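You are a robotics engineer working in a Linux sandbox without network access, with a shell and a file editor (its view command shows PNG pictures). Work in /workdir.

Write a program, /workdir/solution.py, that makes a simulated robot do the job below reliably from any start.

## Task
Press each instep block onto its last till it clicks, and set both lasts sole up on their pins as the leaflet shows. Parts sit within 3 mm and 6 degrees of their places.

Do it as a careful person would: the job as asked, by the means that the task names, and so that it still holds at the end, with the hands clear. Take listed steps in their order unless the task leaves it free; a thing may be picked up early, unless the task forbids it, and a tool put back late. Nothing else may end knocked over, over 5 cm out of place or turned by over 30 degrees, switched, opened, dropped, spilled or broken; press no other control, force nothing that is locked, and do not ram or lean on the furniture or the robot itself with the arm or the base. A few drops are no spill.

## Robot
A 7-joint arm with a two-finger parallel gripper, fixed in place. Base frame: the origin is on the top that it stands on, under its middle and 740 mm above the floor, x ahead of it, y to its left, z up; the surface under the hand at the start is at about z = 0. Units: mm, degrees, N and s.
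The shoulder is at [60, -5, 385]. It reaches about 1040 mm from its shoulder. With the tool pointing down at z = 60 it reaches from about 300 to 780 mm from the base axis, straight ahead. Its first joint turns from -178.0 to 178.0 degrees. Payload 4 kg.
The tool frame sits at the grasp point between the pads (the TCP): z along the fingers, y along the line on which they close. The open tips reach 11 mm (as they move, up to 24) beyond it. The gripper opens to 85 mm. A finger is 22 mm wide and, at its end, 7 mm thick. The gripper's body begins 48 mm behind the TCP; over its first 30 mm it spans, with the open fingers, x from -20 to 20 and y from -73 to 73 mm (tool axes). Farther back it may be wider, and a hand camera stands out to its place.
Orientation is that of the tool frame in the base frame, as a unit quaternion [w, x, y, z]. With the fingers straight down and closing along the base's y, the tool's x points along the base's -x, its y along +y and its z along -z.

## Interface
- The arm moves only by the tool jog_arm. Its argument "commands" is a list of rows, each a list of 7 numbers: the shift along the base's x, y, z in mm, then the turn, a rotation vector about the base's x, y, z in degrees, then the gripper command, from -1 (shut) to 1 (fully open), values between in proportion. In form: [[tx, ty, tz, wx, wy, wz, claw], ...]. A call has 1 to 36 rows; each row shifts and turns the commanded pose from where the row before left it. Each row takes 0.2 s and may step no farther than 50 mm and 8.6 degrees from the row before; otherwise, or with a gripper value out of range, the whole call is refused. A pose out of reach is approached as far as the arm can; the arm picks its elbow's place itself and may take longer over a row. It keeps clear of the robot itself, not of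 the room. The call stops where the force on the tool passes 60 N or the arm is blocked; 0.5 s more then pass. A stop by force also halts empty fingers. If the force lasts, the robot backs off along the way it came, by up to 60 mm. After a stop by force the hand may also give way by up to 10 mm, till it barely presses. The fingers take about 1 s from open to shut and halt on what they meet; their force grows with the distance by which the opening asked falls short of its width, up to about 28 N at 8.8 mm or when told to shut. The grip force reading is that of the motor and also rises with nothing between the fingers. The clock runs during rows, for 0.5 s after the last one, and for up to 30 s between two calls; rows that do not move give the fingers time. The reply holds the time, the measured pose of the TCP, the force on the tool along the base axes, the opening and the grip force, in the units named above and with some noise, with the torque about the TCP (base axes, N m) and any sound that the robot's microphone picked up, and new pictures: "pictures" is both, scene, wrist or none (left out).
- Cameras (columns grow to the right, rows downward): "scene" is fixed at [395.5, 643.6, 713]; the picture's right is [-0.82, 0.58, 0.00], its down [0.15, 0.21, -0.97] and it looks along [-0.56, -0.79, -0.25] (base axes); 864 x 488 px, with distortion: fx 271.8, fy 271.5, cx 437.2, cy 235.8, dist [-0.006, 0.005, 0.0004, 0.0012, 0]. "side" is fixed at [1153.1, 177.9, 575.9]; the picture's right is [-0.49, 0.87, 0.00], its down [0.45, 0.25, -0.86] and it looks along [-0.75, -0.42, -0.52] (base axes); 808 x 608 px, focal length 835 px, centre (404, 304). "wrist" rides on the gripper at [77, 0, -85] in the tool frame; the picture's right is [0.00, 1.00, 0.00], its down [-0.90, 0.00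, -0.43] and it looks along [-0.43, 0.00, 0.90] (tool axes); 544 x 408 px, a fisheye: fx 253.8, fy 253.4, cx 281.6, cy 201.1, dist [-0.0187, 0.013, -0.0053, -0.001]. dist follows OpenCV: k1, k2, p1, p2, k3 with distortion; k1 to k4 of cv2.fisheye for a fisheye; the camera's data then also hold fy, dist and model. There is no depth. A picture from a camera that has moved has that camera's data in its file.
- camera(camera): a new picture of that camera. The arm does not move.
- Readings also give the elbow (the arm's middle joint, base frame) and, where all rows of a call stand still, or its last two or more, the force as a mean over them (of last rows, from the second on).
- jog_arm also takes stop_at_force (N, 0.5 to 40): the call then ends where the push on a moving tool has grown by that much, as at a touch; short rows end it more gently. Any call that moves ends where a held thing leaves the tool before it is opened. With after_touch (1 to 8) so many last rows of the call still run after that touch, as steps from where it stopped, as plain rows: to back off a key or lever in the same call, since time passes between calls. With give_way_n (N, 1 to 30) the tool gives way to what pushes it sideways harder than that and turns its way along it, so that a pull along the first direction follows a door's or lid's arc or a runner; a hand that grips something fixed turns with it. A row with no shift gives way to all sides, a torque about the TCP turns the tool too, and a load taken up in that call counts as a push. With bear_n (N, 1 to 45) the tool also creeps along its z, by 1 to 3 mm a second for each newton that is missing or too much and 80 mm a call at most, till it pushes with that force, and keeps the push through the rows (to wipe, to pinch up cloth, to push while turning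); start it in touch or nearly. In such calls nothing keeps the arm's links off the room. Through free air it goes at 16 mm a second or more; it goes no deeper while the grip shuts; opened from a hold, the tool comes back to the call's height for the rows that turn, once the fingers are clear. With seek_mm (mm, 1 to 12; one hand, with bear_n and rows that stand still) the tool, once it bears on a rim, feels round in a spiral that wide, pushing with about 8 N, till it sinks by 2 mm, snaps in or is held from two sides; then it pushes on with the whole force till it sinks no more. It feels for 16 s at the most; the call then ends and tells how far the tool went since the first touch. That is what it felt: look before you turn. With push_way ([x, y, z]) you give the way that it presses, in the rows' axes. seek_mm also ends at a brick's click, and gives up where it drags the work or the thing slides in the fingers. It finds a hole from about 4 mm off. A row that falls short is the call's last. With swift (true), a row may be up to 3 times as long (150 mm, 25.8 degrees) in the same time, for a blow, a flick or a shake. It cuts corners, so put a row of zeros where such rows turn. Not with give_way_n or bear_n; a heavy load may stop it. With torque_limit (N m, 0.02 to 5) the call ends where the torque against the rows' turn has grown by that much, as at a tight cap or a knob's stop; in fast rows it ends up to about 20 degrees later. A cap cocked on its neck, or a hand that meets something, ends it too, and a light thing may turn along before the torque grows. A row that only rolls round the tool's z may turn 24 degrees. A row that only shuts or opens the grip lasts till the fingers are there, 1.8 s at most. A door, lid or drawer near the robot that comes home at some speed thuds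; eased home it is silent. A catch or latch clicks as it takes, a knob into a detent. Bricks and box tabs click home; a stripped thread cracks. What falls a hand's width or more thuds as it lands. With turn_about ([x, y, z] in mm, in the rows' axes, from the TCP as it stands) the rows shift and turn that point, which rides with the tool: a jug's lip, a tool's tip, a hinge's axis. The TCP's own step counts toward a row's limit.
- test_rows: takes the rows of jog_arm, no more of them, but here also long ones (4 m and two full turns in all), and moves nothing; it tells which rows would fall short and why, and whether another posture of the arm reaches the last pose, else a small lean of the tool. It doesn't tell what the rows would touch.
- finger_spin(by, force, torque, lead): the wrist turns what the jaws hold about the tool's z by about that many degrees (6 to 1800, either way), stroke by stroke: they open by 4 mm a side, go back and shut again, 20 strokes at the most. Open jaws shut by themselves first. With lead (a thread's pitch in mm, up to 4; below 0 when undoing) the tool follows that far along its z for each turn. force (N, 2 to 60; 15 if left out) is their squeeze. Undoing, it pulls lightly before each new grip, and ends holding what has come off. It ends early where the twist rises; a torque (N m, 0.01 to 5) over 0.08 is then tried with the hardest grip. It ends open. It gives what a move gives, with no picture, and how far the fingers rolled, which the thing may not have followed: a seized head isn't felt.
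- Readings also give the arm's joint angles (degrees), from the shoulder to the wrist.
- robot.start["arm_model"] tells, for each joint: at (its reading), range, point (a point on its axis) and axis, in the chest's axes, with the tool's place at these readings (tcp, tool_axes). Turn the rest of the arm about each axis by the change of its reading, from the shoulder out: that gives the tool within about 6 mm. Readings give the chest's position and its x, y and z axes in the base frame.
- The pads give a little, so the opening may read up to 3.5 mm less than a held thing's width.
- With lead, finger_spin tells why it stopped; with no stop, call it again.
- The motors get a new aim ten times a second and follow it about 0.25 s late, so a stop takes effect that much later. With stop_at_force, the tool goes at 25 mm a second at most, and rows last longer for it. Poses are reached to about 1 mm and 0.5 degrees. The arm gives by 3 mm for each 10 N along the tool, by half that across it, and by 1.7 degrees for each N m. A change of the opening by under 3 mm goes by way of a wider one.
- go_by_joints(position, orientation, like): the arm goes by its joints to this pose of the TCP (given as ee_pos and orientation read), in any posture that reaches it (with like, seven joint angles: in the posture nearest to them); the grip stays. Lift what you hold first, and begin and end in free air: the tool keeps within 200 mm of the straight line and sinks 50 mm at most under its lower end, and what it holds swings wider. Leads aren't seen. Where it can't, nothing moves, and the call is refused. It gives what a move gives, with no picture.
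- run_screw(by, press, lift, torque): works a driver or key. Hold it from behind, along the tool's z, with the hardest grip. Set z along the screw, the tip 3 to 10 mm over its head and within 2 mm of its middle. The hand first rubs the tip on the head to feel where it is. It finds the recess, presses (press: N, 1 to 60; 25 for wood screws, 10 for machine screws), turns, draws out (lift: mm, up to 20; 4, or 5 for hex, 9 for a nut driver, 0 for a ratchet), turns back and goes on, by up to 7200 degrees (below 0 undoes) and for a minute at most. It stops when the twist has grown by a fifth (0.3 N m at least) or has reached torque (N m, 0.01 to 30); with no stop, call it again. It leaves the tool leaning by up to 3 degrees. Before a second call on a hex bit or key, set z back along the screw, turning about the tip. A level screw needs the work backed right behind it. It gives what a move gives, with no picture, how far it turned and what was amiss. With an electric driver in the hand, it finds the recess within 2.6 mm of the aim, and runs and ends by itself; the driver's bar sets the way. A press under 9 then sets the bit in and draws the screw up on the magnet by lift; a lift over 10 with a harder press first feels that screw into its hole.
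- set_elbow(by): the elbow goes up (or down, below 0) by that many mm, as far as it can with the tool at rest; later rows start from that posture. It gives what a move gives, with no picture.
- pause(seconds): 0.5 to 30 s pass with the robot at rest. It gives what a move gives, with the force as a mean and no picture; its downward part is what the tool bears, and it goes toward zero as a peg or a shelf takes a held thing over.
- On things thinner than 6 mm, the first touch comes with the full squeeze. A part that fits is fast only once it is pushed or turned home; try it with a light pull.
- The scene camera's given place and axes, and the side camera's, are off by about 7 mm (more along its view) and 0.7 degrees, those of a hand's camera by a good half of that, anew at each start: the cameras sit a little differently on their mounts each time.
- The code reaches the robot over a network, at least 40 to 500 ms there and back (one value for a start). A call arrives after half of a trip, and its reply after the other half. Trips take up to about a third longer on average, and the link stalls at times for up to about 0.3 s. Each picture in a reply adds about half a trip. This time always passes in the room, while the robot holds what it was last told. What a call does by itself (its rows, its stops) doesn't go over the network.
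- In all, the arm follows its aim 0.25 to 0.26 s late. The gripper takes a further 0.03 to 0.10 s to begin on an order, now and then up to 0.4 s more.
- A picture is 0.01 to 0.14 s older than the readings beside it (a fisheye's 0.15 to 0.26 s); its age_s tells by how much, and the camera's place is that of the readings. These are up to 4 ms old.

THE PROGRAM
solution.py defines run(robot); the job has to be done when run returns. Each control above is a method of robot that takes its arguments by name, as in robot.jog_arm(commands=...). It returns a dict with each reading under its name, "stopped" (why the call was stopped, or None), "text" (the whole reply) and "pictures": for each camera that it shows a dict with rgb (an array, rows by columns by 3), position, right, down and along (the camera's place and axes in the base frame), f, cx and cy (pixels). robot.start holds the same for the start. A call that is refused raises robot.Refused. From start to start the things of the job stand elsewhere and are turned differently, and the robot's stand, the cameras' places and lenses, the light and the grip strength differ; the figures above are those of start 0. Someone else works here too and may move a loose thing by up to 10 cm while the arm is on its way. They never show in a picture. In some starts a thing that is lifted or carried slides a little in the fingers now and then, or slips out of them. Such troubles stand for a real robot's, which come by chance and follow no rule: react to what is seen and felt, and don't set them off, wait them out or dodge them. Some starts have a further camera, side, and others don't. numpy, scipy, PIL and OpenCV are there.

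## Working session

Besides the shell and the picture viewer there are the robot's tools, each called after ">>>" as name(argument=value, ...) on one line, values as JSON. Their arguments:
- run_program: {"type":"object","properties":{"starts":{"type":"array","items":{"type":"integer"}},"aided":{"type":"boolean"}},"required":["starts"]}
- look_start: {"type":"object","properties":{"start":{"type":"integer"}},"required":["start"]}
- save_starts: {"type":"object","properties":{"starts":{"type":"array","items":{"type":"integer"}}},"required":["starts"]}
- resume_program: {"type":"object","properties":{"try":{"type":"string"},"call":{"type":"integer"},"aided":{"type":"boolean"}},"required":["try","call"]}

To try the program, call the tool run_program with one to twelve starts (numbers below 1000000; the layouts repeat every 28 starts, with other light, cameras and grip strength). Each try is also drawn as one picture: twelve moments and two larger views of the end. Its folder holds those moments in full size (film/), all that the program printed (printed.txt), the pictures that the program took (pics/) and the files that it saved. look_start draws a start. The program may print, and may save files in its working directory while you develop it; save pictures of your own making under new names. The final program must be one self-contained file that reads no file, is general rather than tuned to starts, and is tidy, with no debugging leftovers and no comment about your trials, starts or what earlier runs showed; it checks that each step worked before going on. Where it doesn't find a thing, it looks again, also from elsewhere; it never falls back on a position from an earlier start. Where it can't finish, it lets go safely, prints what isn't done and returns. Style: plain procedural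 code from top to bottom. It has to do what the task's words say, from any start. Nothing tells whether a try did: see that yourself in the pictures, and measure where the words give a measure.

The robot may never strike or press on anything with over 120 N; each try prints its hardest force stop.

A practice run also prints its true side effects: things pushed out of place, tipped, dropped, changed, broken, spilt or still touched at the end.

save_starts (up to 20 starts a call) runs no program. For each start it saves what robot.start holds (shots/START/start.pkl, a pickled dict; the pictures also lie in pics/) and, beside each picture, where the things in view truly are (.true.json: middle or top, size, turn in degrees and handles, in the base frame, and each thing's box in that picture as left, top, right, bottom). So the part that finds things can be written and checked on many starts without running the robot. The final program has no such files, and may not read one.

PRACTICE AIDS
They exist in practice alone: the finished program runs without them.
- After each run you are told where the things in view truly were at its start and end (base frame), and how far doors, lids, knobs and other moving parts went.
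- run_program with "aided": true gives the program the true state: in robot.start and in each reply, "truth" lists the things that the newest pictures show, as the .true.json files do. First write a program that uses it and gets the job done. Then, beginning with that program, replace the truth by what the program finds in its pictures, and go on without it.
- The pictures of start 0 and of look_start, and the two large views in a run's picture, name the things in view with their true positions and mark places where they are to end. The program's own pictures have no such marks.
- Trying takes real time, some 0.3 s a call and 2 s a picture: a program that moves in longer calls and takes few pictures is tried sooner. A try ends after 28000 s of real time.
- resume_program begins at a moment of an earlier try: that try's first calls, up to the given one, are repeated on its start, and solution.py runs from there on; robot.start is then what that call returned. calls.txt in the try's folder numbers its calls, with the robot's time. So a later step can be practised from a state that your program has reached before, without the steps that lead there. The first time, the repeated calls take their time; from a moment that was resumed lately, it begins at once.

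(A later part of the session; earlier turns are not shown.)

View /workdir/v/side0.png

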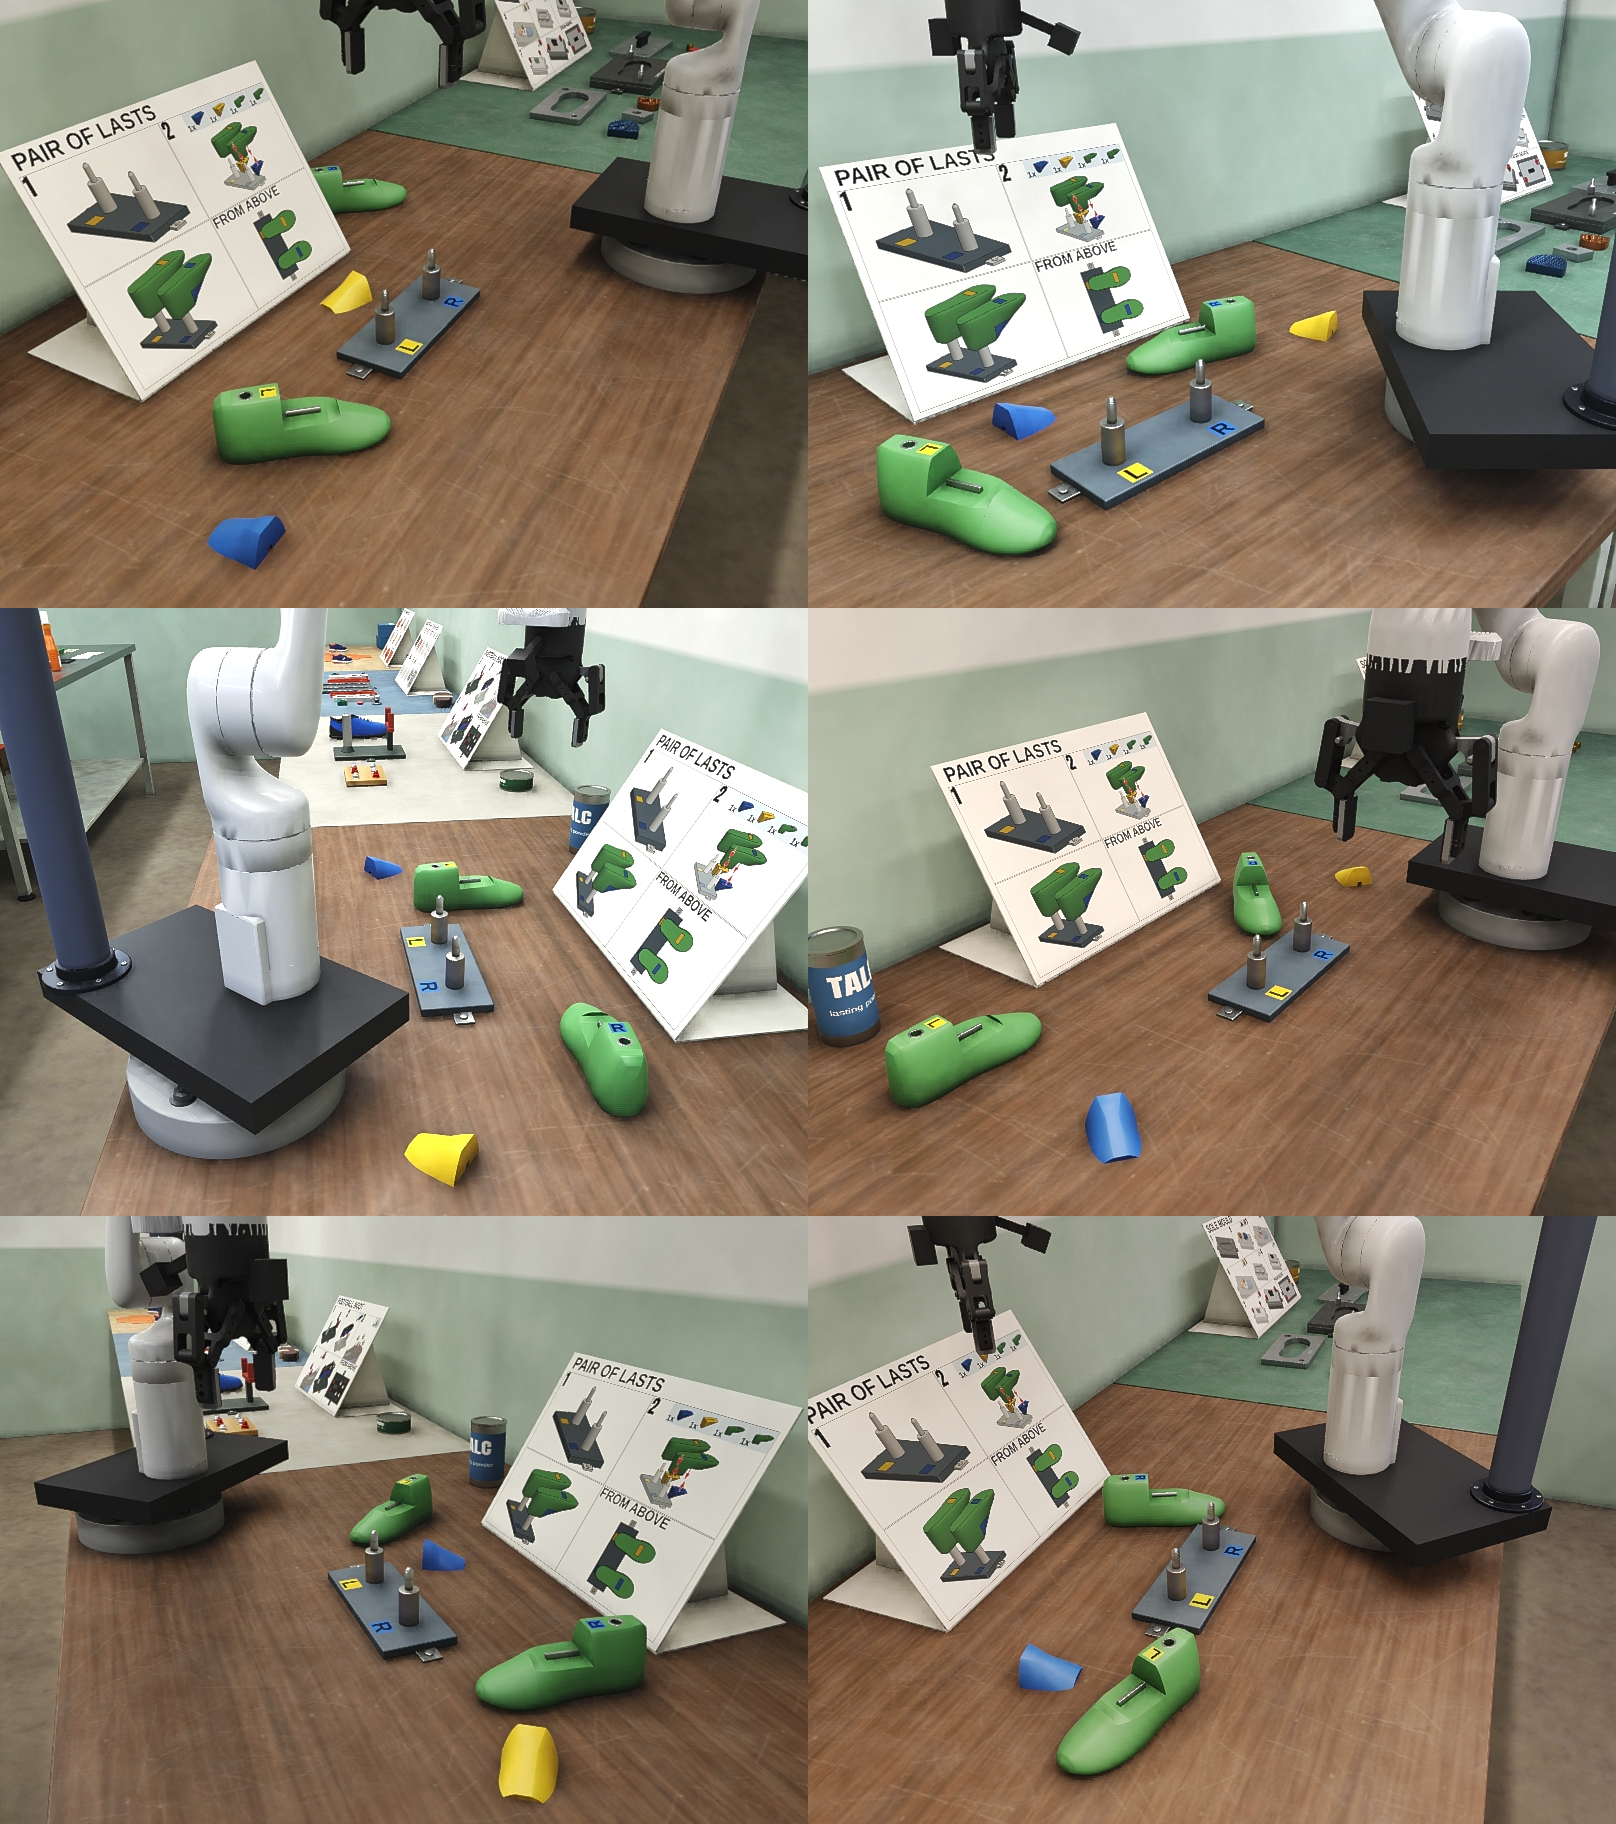

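View /workdir/v/wr0.png

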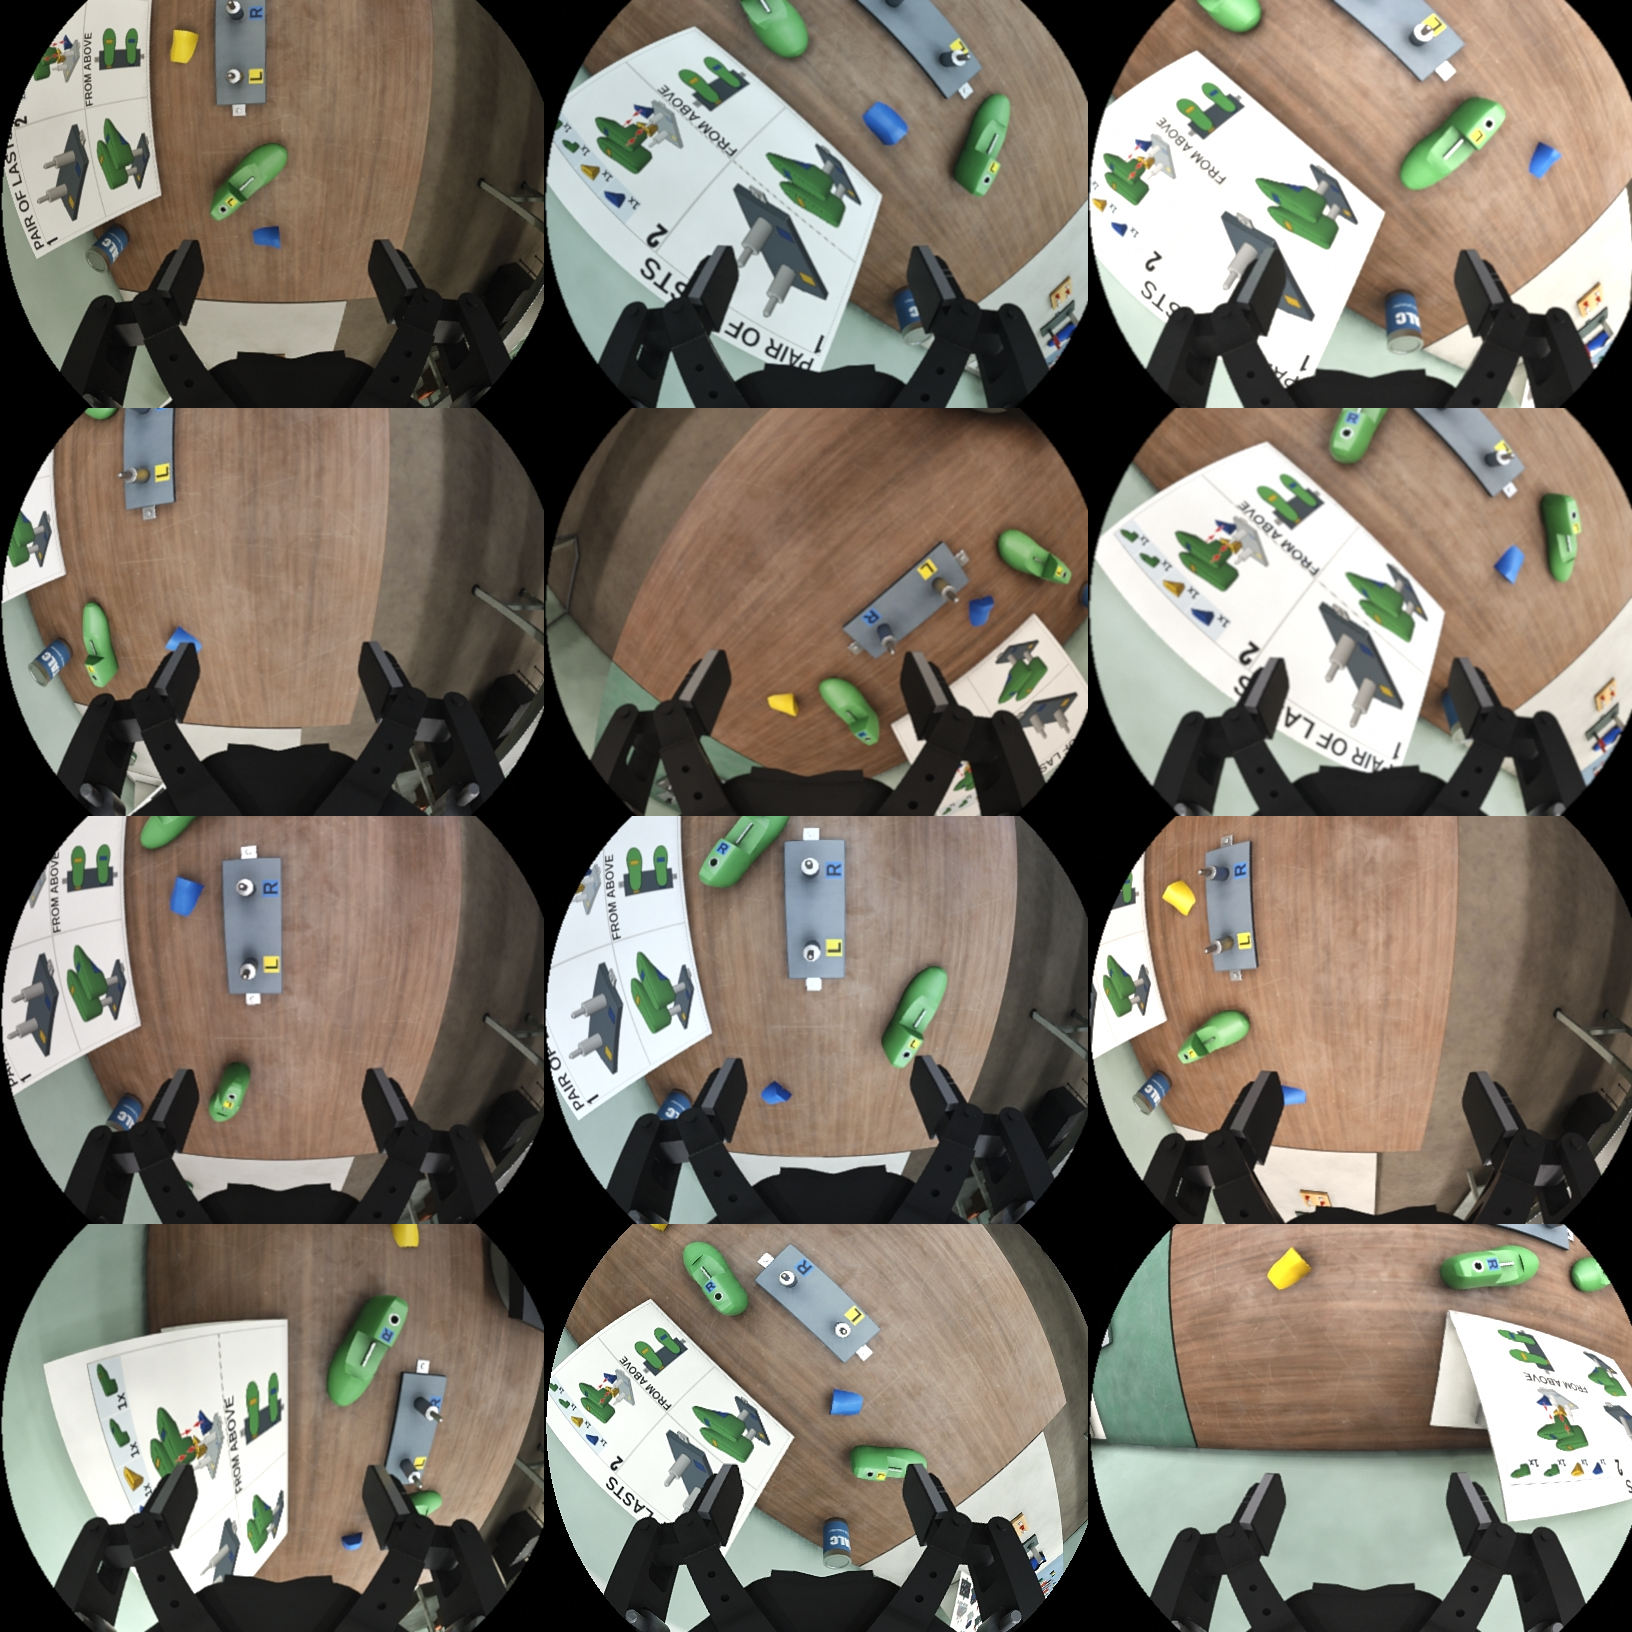

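>>> save_starts(starts=[20,21,22,23,24,25,26,27])

```text
shots/20: start.pkl, pics/000_scene.true.json, pics/000_wrist.true.json, pics/000_side.true.json
shots/21: start.pkl, pics/000_scene.true.json, pics/000_wrist.true.json, pics/000_side.true.json
shots/22: start.pkl, pics/000_scene.true.json, pics/000_wrist.true.json, pics/000_side.true.json
shots/23: start.pkl, pics/000_scene.true.json, pics/000_wrist.true.json, pics/000_side.true.json
shots/24: start.pkl, pics/000_scene.true.json, pics/000_wrist.true.json, pics/000_side.true.json
shots/25: start.pkl, pics/000_scene.true.json, pics/000_wrist.true.json, pics/000_side.true.json
shots/26: start.pkl, pics/000_scene.true.json, pics/000_wrist.true.json, pics/000_side.true.json
shots/27: start.pkl, pics/000_scene.true.json, pics/000_wrist.true.json, pics/000_side.true.json
```

```bash
cd /workdir; python3 -c "
from PIL import Image
import json,os,pickle
W=Image.new('RGB',(864*2,488*4))
for i,s in enumerate([1,2,3,4,9,11,14,15]):
    W.paste(Image.open(f'shots/{s}/pics/000_scene.png'),(864*(i%2),488*(i//2)))
W.save(f'v/sc.png')
for s in range(28):
    d=pickle.load(open(f'shots/{s}/start.pkl','rb'))
    T={}
    for c in d['pictures']:
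        for t in json.load(open(f'shots/{s}/pics/000_{c}.true.json'))['things']: T[t['name']]=t
    w=d['pictures']['wrist']
    print(s,list(d['pictures']),d['ee_pos'],d['orientation'],d['pictures']['scene']['position'],d['pictures']['scene']['rgb'].shape,d['pictures']['scene']['f'],w['rgb'].shape,w['f'],w['position']-d['ee_pos'],w['along'])
    if s>=20:
      for n,t in sorted(T.items()): print('    ',n,t['centre'],t['size'],t['yaw'],t['tilt'],t['foot_top_z'])
"
```

```text
0 ['scene', 'wrist', 'side'] [513.9, -176.7, 378.9] [0.0, 0.0, 1.0, 0.0] [395.5 643.6 713. ] (488, 864, 3) 271.8 (408, 544, 3) 253.8 [-76.3   0.6  84.6] [ 4.285e-01 -3.000e-04 -9.035e-01]
1 ['scene', 'wrist', 'side'] [539.2, -70.3, 302.5] [0.0, -0.001, 1.0, 0.0] [  56.1 -500.   549.6] (488, 864, 3) 272.1 (408, 544, 3) 253.8 [-76.   -0.1  84.6] [ 4.309e-01 -5.000e-04 -9.024e-01]
2 ['scene', 'wrist', 'side'] [521.2, -57.0, 286.0] [0.0, 0.0, 1.0, 0.0] [  50.5 -643.9  709.6] (488, 864, 3) 359.7 (408, 544, 3) 253.8 [-77.3  -0.3  84.7] [ 4.290e-01 -3.000e-04 -9.033e-01]
3 ['scene', 'wrist', 'side'] [543.6, 2.8, 289.1] [0.002, 0.0, 1.0, 0.001] [ 399.7 -494.7  548.8] (488, 864, 3) 347.8 (408, 544, 3) 253.8 [-77.6  -0.6  84.3] [ 0.4336  0.0027 -0.9011]
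4 ['scene', 'wrist', 'side'] [365.0, -246.1, 294.4] [0.0, 0.0, 1.0, 0.0] [ 51.1 493.4 550.4] (488, 864, 3) 362.3 (408, 544, 3) 253.8 [-77.   -0.7  84.5] [ 4.298e-01 -1.000e-04 -9.029e-01]
5 ['scene', 'wrist', 'side'] [530.8, -116.6, 312.6] [0.0, 0.0, 1.0, 0.0] [  54.2 -497.4  708.5] (488, 864, 3) 391.0 (408, 544, 3) 253.8 [-76.6   0.4  84.5] [ 4.311e-01 -6.000e-04 -9.023e-01]
6 ['scene', 'wrist', 'side'] [502.2, -207.3, 319.0] [0.0, 0.001, 1.0, 0.0] [222.  492.9 711.5] (488, 864, 3) 385.8 (408, 544, 3) 253.8 [-76.1   0.2  84.9] [ 4.316e-01 -7.000e-04 -9.020e-01]
7 ['scene', 'wrist', 'side'] [526.1, -136.4, 309.5] [0.0, 0.0, 1.0, 0.0] [405.  495.3 550.5] (488, 864, 3) 271.8 (408, 544, 3) 253.8 [-77.5  -0.3  84.6] [ 4.316e-01 -8.000e-04 -9.020e-01]
8 ['scene', 'wrist', 'side'] [546.2, 37.8, 324.9] [0.001, 0.0, 1.0, 0.0] [ 220.1 -494.1  549.3] (488, 864, 3) 306.9 (408, 544, 3) 253.8 [-76.3  -0.8  84.7] [ 4.318e-01 -5.000e-04 -9.020e-01]
9 ['scene', 'wrist', 'side'] [244.1, -485.6, 282.6] [0.0, 0.0, 1.0, 0.0] [398.8 493.6 550.1] (488, 864, 3) 331.8 (408, 544, 3) 253.8 [-77.6   0.9  84.7] [ 4.306e-01  7.000e-04 -9.025e-01]
10 ['scene', 'wrist', 'side'] [452.6, 83.5, 361.3] [0.001, 0.0, 1.0, 0.0] [  53.8 -645.6  709.2] (488, 864, 3) 307.4 (408, 544, 3) 253.8 [-77.    0.7  84.6] [ 4.311e-01  4.000e-04 -9.023e-01]
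11 ['scene', 'wrist', 'side'] [543.1, 53.2, 296.3] [0.001, 0.001, 1.0, 0.0] [225.  500.9 708.6] (488, 864, 3) 294.4 (408, 544, 3) 253.8 [-77.6  -0.3  84.4] [ 4.318e-01 -9.000e-04 -9.020e-01]
12 ['scene', 'wrist', 'side'] [529.9, -121.0, 357.7] [0.001, 0.0, 1.0, 0.0] [405.7 646.6 710.2] (488, 864, 3) 271.8 (408, 544, 3) 253.8 [-76.8   0.6  84.6] [ 0.4308 -0.0015 -0.9024]
13 ['scene', 'wrist', 'side'] [361.8, -291.9, 346.5] [0.0, 0.0, 1.0, 0.0] [403.8 643.7 551.4] (488, 864, 3) 304.6 (408, 544, 3) 253.8 [-76.1   0.9  84.7] [ 0.4297  0.0015 -0.903 ]
14 ['scene', 'wrist', 'side'] [448.6, 307.1, 375.9] [0.0, 0.0, 1.0, 0.0] [ 51. 646. 708.] (488, 864, 3) 315.8 (408, 544, 3) 253.8 [-76.6  -1.1  84.7] [ 4.312e-01  2.000e-04 -9.023e-01]
15 ['scene', 'wrist', 'side'] [-47.5, 423.4, 331.6] [0.0, 0.0, 1.0, 0.0] [218.  648.1 707.3] (488, 864, 3) 346.4 (408, 544, 3) 253.8 [-77.1  -0.5  84.6] [ 0.4291  0.0011 -0.9033]
16 ['scene', 'wrist', 'side'] [456.2, 295.5, 373.3] [0.0, 0.0, 1.0, 0.0] [ 56.7 646.9 551.4] (488, 864, 3) 323.6 (408, 544, 3) 253.8 [-76.5  -0.4  84.7] [ 4.297e-01  1.000e-04 -9.029e-01]
17 ['scene', 'wrist', 'side'] [211.6, 395.4, 286.0] [0.0, 0.0, 1.0, 0.0] [397.4 647.9 707.5] (488, 864, 3) 408.0 (408, 544, 3) 253.8 [-76.1   0.2  84.5] [ 0.4307  0.001  -0.9026]
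18 ['scene', 'wrist', 'side'] [537.9, -71.2, 362.0] [0.0, 0.0, 1.0, 0.0] [ 52.3 643.6 550.4] (488, 864, 3) 317.9 (408, 544, 3) 253.8 [-76.8   0.8  84.4] [ 0.4298  0.0019 -0.903 ]
19 ['scene', 'wrist', 'side'] [585.2, -43.3, 299.2] [0.001, 0.0, 1.0, 0.0] [ 402.7 -495.5  548.7] (488, 864, 3) 291.7 (408, 544, 3) 253.8 [-77.2   0.9  84.4] [ 4.294e-01  1.000e-04 -9.031e-01]
20 ['scene', 'wrist', 'side'] [534.9, -95.4, 375.6] [0.0, 0.0, 1.0, 0.0] [ 55.2 498.1 708.9] (488, 864, 3) 313.2 (408, 544, 3) 253.8 [-77.    0.5  84.4] [ 4.318e-01  3.000e-04 -9.019e-01]
     blue instep block [87.0, 274.0, 16.0] [50.0, 57.0, 32.0] 132.0 0 [0.0, 32.0]
     left last [260.0, 265.0, 34.0] [68.0, 181.0, 69.0] 166.0 0 [0.0, 69.0]
     right last [639.0, 373.0, 34.0] [68.0, 181.0, 69.0] -131.0 0 [0.0, 69.0]
     yellow instep block [766.0, 188.0, 16.0] [50.0, 57.0, 32.0] 28.0 0 [0.0, 32.0]
21 ['scene', 'wrist', 'side'] [539.3, 92.8, 307.8] [0.001, 0.0, 1.0, 0.0] [402.7 494.9 549.3] (488, 864, 3) 370.5 (408, 544, 3) 253.8 [-77.4   0.   84.5] [ 0.4323  0.0015 -0.9017]
     blue instep block [758.0, 454.0, 16.0] [50.0, 57.0, 32.0] -96.0 0 [0.0, 32.0]
     last leaflet [754.0, -63.0, 133.0] [420.0, 193.0, 265.0] -134.0 0 [0.0, 265.0]
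     left last [701.0, 279.0, 34.0] [68.0, 181.0, 69.0] 29.0 0 [0.0, 69.0]
     right last [324.0, 18.0, 34.0] [68.0, 181.0, 69.0] -89.0 0 [0.0, 69.0]
     yellow instep block [638.0, 66.0, 16.0] [50.0, 57.0, 32.0] -79.0 0 [0.0, 32.0]
22 ['scene', 'wrist', 'side'] [534.2, -117.3, 286.7] [0.0, 0.0, 1.0, 0.0] [  51.3 -643.4  550.5] (488, 864, 3) 320.6 (408, 544, 3) 253.8 [-77.1  -0.4  84.7] [ 4.306e-01 -8.000e-04 -9.025e-01]
     blue instep block [665.0, 209.0, 16.0] [50.0, 57.0, 32.0] -95.0 0 [0.0, 32.0]
     last leaflet [555.0, -268.0, 133.0] [420.0, 193.0, 265.0] -135.0 0 [0.0, 265.0]
     left last [541.0, 104.0, 34.0] [68.0, 181.0, 69.0] 12.0 0 [0.0, 69.0]
     right last [251.0, -250.0, 34.0] [68.0, 181.0, 69.0] -94.0 0 [0.0, 69.0]
     sealed talc tin [849.0, 7.0, 60.0] [66.0, 66.0, 120.0] -123.0 0 [0.0, 120.0]
     yellow instep block [73.0, -354.0, 16.0] [50.0, 57.0, 32.0] -138.0 0 [0.0, 32.0]
23 ['scene', 'wrist', 'side'] [139.9, 493.3, 345.8] [0.0, 0.0, 1.0, 0.0] [ 397.1 -643.5  551. ] (488, 864, 3) 356.0 (408, 544, 3) 253.8 [-77.    0.7  84.9] [ 0.4295 -0.0016 -0.9031]
     blue instep block [137.0, 681.0, 16.0] [50.0, 57.0, 32.0] 178.0 0 [0.0, 32.0]
     left last [255.0, 560.0, 34.0] [68.0, 181.0, 69.0] 66.0 0 [0.0, 69.0]
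     right last [378.0, 127.0, 34.0] [68.0, 181.0, 69.0] 142.0 0 [0.0, 69.0]
     yellow instep block [298.0, -68.0, 16.0] [50.0, 57.0, 32.0] 179.0 0 [0.0, 32.0]
24 ['scene', 'wrist', 'side'] [458.9, -290.9, 378.8] [0.0, -0.002, 1.0, -0.001] [  51.7 -643.2  710.9] (488, 864, 3) 331.3 (408, 544, 3) 253.8 [-77.4   0.3  84.6] [ 4.302e-01  2.000e-04 -9.028e-01]
     blue instep block [664.0, 329.0, 16.0] [50.0, 57.0, 32.0] 41.0 0 [0.0, 32.0]
     last leaflet [628.0, -197.0, 133.0] [420.0, 193.0, 265.0] -135.0 0 [0.0, 265.0]
     left last [595.0, 169.0, 34.0] [68.0, 181.0, 69.0] 62.0 0 [0.0, 69.0]
     right last [400.0, -141.0, 34.0] [68.0, 181.0, 69.0] 123.0 0 [0.0, 69.0]
     yellow instep block [157.0, -258.0, 16.0] [50.0, 57.0, 32.0] -152.0 0 [0.0, 32.0]
25 ['scene', 'wrist', 'side'] [580.0, 156.2, 347.7] [0.001, 0.001, 1.0, 0.0] [396.3 493.9 551.1] (488, 864, 3) 271.8 (408, 544, 3) 253.8 [-77.2   0.6  84.4] [ 4.312e-01  1.000e-04 -9.023e-01]
     blue instep block [800.0, -187.0, 16.0] [50.0, 57.0, 32.0] -56.0 0 [0.0, 32.0]
     left last [529.0, -18.0, 34.0] [68.0, 181.0, 69.0] -131.0 0 [0.0, 69.0]
     right last [196.0, -235.0, 34.0] [68.0, 181.0, 69.0] -130.0 0 [0.0, 69.0]
     yellow instep block [28.0, -251.0, 16.0] [50.0, 57.0, 32.0] 169.0 0 [0.0, 32.0]
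26 ['scene', 'wrist', 'side'] [537.7, 79.1, 272.0] [0.0, 0.0, 1.0, 0.0] [ 400.7 -494.3  549.2] (488, 864, 3) 354.6 (408, 544, 3) 253.8 [-76.5  -0.7  84.5] [ 4.307e-01 -7.000e-04 -9.025e-01]
     blue instep block [813.0, -246.0, 16.0] [50.0, 57.0, 32.0] 172.0 0 [0.0, 32.0]
     left last [636.0, -243.0, 34.0] [68.0, 181.0, 69.0] -51.0 0 [0.0, 69.0]
     right last [294.0, -84.0, 34.0] [68.0, 181.0, 69.0] -13.0 0 [0.0, 69.0]
     yellow instep block [95.0, -255.0, 16.0] [50.0, 57.0, 32.0] 48.0 0 [0.0, 32.0]
27 ['scene', 'wrist', 'side'] [533.0, -20.2, 277.7] [0.001, 0.0, 1.0, 0.0] [221.9 646.  708.2] (488, 864, 3) 348.5 (408, 544, 3) 253.8 [-77.6   0.4  84.5] [ 4.323e-01 -4.000e-04 -9.017e-01]
     blue instep block [343.0, 643.0, 16.0] [50.0, 57.0, 32.0] -151.0 0 [0.0, 32.0]
     last leaflet [559.0, 341.0, 133.0] [420.0, 193.0, 265.0] -91.0 0 [0.0, 265.0]
     left last [295.0, 460.0, 34.0] [68.0, 181.0, 69.0] -123.0 0 [0.0, 69.0]
     right last [359.0, 46.0, 34.0] [68.0, 181.0, 69.0] -32.0 0 [0.0, 69.0]
     yellow instep block [236.0, -164.0, 16.0] [50.0, 57.0, 32.0] 165.0 0 [0.0, 32.0]
```

View /workdir/v/sc.png

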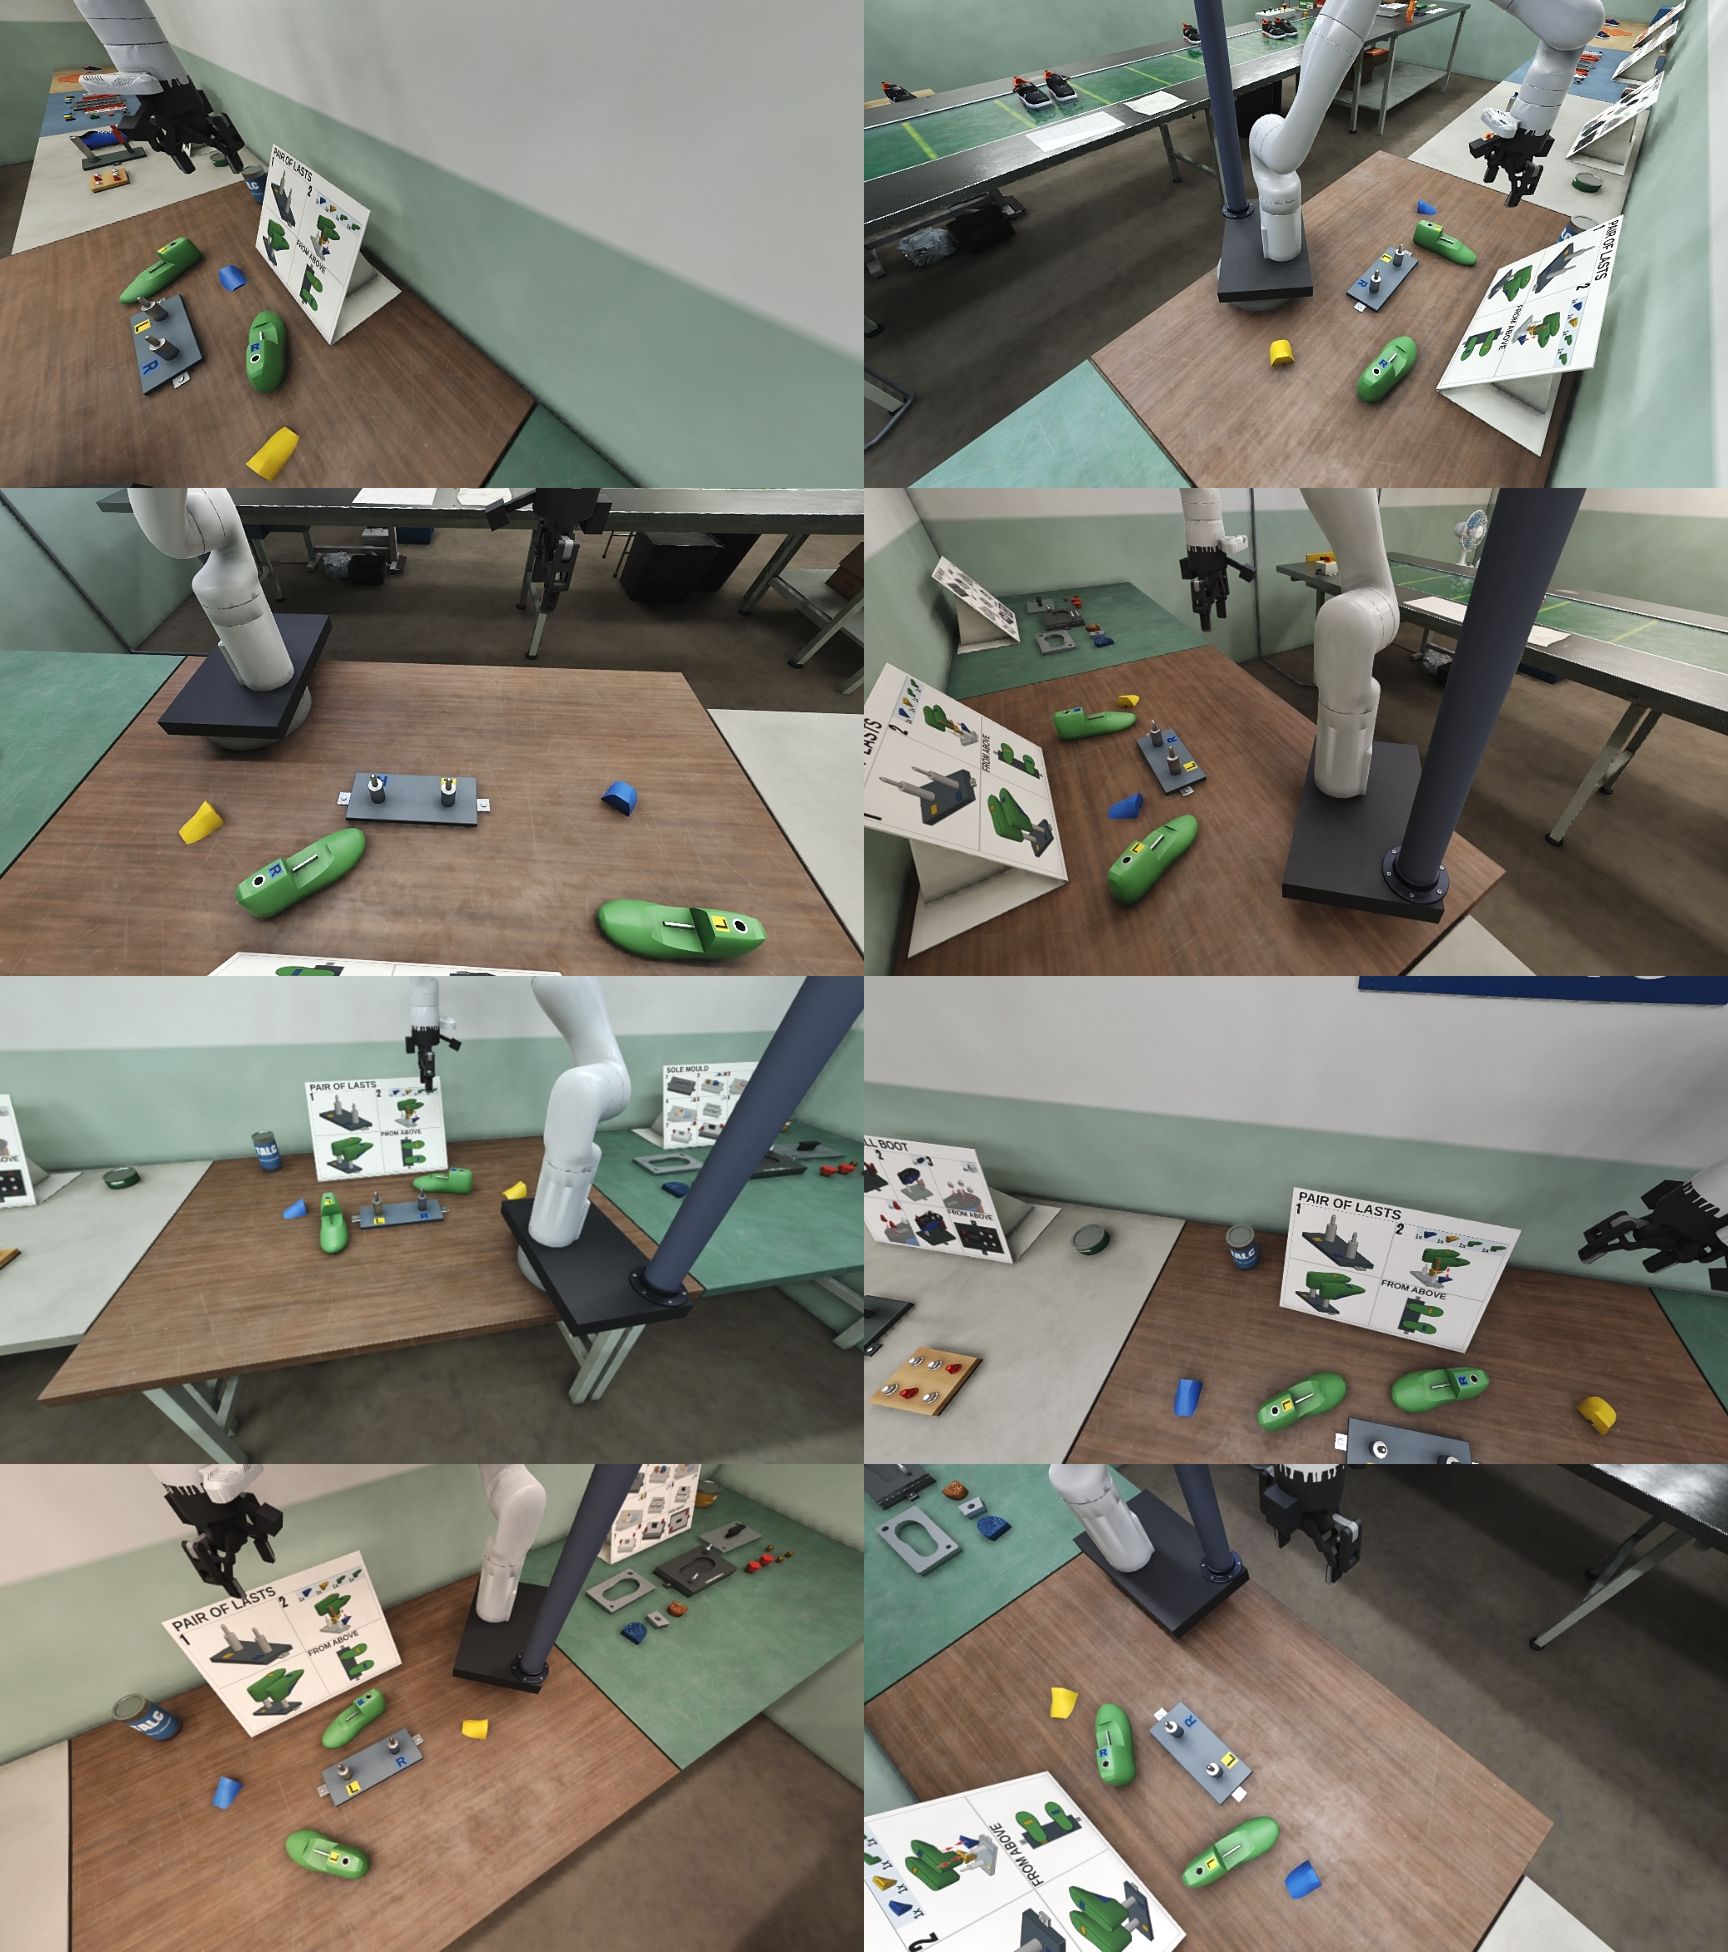

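```bash
mkdir -p /workdir/dev; cd /workdir; cat > dev/lib0.py <<'EOF'
import numpy as np, pickle, time
from scipy.spatial.transform import Rotation as Rot
np.set_printoptions(precision=2,suppress=True,linewidth=160)
ST={'r':None,'g':1.0,'n':0}
SH=[]
def qR(q): return Rot.from_quat([q[1],q[2],q[3],q[0]]).as_matrix()
def Rq(R):
    x,y,z,w=Rot.from_matrix(R).as_quat(); return [w,x,y,z]
def pose(): return np.array(ST['r']['ee_pos'],float), qR(ST['r']['orientation'])
def rz(a): return Rot.from_euler('z',a,degrees=True).as_matrix()
def ry(a): return Rot.from_euler('y',a,degrees=True).as_matrix()
def rx(a): return Rot.from_euler('x',a,degrees=True).as_matrix()
DOWN=np.diag([-1.,1,-1])
def jog(robot,rows,**k):
    r=robot.jog_arm(commands=[list(map(float,x)) for x in rows],**k); ST['r']=r
    if r['stopped']: print('STOPPED',r['stopped'])
    return r
def move(robot,p,R=None,g=None,step=40,ang=8,tail=0,**k):
    if g is not None: ST['g']=g
    p0,R0=pose()
    if R is None: R=R0
    d=np.array(p,float)-p0; w=np.degrees(Rot.from_matrix(R@R0.T).as_rotvec())
    n=int(max(1,np.ceil(np.linalg.norm(d)/step),np.ceil(np.linalg.norm(w)/ang)))
    rows=[[*(d/n),*(w/n),ST['g']]]*n+[[0]*6+[ST['g']]]*tail
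    for i in range(0,len(rows),36):
        r=jog(robot,rows[i:i+36],**k)
        if r['stopped']: break
    return r
def grip(robot,g,n=6):
    ST['g']=g
    return jog(robot,[[0]*6+[g]]*n)
def snap(robot,cam='wrist',tag=''):
    r=robot.camera(camera=cam)
    p=dict(r['pictures'][cam]); p['cam']=cam; p['tag']=tag
    p['ee']=pose(); p['truth']=r.get('truth'); p['gap']=ST['r']['finger_gap']; p['q']=ST['r']['joint angles']
    SH.append(p); return p
def dump(name='shots.pkl'): pickle.dump(SH,open(name,'wb'))
def show(tag=''):
    r=ST['r']; print(tag,'t',r['time_s'],'p',r['ee_pos'],'F',r['ft_force'],'T',r['wrist_torque'],'gap',r['finger_gap'],r['grasp_force'],'q',r['joint angles'],[l for l in r['text'].split('\n') if 'sound' in l or 'click' in l])
CAMP=np.array([77.,0,-85]); CAMA=np.array([-.43,0,.903])
def aim(target,R,dist):
    return np.array(target,float)-R@(CAMP+CAMA*dist)
EOF
cat > dev/e1.py <<'EOF'
def run(robot):
    ST['r']=robot.start
    print(robot.start['truth'])
    print(robot.test_rows(commands=[[0,0,-100,0,0,0,1],[900,0,0,0,0,0,1]]))
    for a in [0,45,90]:
        move(robot,[560,-60,200],rz(a+29-90)@DOWN,tail=2); show(); snap(robot,'side','hand')
    grip(robot,-1); snap(robot,'side','hand'); snap(robot,'wrist','shut')
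    move(robot,[560,-60,200],rz(-61)@DOWN,tail=2);snap(robot,'side','hand')
    grip(robot,1)
    print(ST['r']['text']); print(ST['r'].keys())
    for tgt,nm,ds in [([606,-241,34],'last',215),([747,-210,16],'blue',170),([390,-240,30],'stand',260)]:
        for yaw in [-90,-45,0,45,90,135]:
            for t in [0,25]:
                R=rz(yaw)@ry(t)@DOWN
                p=aim(tgt,R,ds)
                if p[2]<75 and nm!='blue': p[2]=75
                if nm=='stand': p[2]=max(p[2],130)
                if nm=='last': p[2]=max(p[2],105)
                if nm=='blue': p[2]=max(p[2],100)
                move(robot,p,R,tail=2); show(f'{nm} {yaw} {t} err {pose()[0]-p}'); snap(robot,'wrist',nm)
        move(robot,[560,-150,220],rz(20)@DOWN)
    dump()
EOF
cat dev/lib0.py dev/e1.py > solution.py
```

```text
(no output)
```

>>> run_program(starts=[0], aided=true)

```text
start 0: the program ran to its end; ended at 113 s after 88 calls; force stops 0; side effects: none; picture: runs/004_start0/film.png
truly, at the start (base frame, mm): left last middle [606.0, -241.0, 34.0], turned 42.0 degrees; right last middle [76.0, -513.0, 34.0], turned 45.0 degrees; yellow instep block middle [346.0, -360.0, 16.0], turned -105.0 degrees; blue instep block middle [747.0, -210.0, 16.0], turned -176.0 degrees
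truly, at the end (base frame, mm): left last middle [606.0, -241.0, 34.0], turned 42.0 degrees; right last middle [76.0, -513.0, 34.0], turned 45.0 degrees; yellow instep block middle [346.0, -360.0, 16.0], turned -105.0 degrees; blue instep block middle [747.0, -210.0, 16.0], turned -176.0 degrees; last leaflet middle [431.0, -528.0, 133.0], turned 179.0 degrees
01, -0.02, -0.01] gap 85.3 0.2 q [14.8, 96.0, 110.3, 43.3, -86.6, 87.7, -62.7] []
blue 135 0 err [-1.24 -0.56  0.2 ] t 71.4 p [743.0, -207.8, 100.2] F [-0.5, -1.3, -0.6] T [0.0, -0.03, 0.01] gap 85.3 0.0 q [-3.4, 88.6, 97.8, 29.5, -96.2, 95.0, -12.0] []
blue 135 25 err [0.17 0.03 0.  ] t 73.6 p [724.2, -187.0, 100.0] F [-0.9, 0.1, 0.4] T [0.02, 0.02, 0.0] gap 85.3 0.0 q [23.3, 97.9, 104.2, 78.5, -104.2, 77.4, 8.0] []
stand -90 0 err [-0.6  -0.6  -0.38] t 81.6 p [389.4, -205.8, 179.4] F [-0.3, 0.3, 0.2] T [0.02, 0.02, 0.03] gap 85.3 0.0 q [15.7, 79.3, 103.8, 117.5, -74.2, 96.8, -165.7] []
stand -90 25 err [ 1.3  -0.64 -0.35] t 83.8 p [391.3, -272.4, 180.1] F [0.0, -0.2, 0.2] T [0.0, -0.03, 0.0] gap 85.3 0.1 q [-12.9, 71.1, 80.8, 90.9, -66.0, 105.7, -169.0] []
stand -45 0 err [-1.19  0.39  1.62] t 86.5 p [364.2, -215.0, 181.4] F [0.2, 1.0, 0.1] T [0.01, -0.02, 0.0] gap 85.3 0.2 q [14.5, 63.6, 90.2, 120.2, -66.8, 77.1, -121.7] []
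stand -45 25 err [ 0.64  0.36 -0.05] t 88.7 p [413.1, -262.1, 180.4] F [-0.2, -0.7, -0.7] T [-0.03, 0.02, -0.01] gap 85.3 0.0 q [-5.4, 71.7, 78.0, 79.9, -54.8, 102.1, -142.8] []
stand 0 0 err [-0.8  -0.2  -0.58] t 91.4 p [354.4, -240.2, 179.2] F [0.3, -0.6, 0.0] T [0.01, 0.01, -0.02] gap 85.3 0.1 q [8.5, 55.3, 80.0, 118.8, -61.9, 66.4, -79.1] []
stand 0 25 err [-0.66 -0.1   0.25] t 93.5 p [421.1, -240.1, 180.7] F [0.1, 0.2, -0.5] T [0.0, -0.01, -0.02] gap 85.3 0.0 q [9.3, 70.8, 78.8, 85.5, -46.2, 89.0, -109.3] []
stand 45 0 err [ 0.81  1.11 -0.48] t 96.3 p [366.2, -263.5, 179.3] F [0.1, -0.1, 0.1] T [-0.03, 0.03, 0.02] gap 85.3 0.0 q [2.0, 48.6, 68.0, 114.1, -54.5, 58.1, -41.6] []
stand 45 25 err [ 0.24 -0.86  0.75] t 98.4 p [412.7, -218.4, 181.2] F [0.3, 0.3, -0.7] T [-0.04, -0.02, -0.02] gap 85.3 0.1 q [25.8, 64.4, 77.3, 104.1, -42.4, 63.0, -72.7] []
stand 90 0 err [ 0.7  -0.5   1.42] t 101.1 p [390.7, -275.3, 181.2] F [-0.9, 0.0, 0.5] T [0.0, -0.01, -0.01] gap 85.3 0.1 q [-4.5, 43.4, 54.8, 109.1, -45.4, 52.0, -7.5] []
stand 90 25 err [-0.1   0.64 -1.95] t 103.2 p [389.9, -207.6, 178.5] F [-0.2, 0.6, 0.4] T [0.0, 0.0, -0.03] gap 85.3 0.0 q [30.6, 46.9, 66.2, 127.5, -48.6, 25.9, -24.1] []
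stand 135 0 err [-1.21  0.31  0.32] t 106.0 p [413.4, -264.3, 180.1] F [-0.1, 0.4, 0.7] T [0.0, -0.01, -0.02] gap 85.3 0.0 q [-9.7, 39.5, 41.0, 106.8, -34.9, 46.6, 23.9] []
stand 135 25 err [ 0.56  0.94 -0.65] t 109.0 p [368.1, -216.6, 179.8] F [-0.3, -0.1, 0.5] T [-0.01, 0.01, 0.0] gap 85.3 0.1 q [-45.3, 26.6, -19.6, 141.1, -55.8, -18.5, 42.1] []
```

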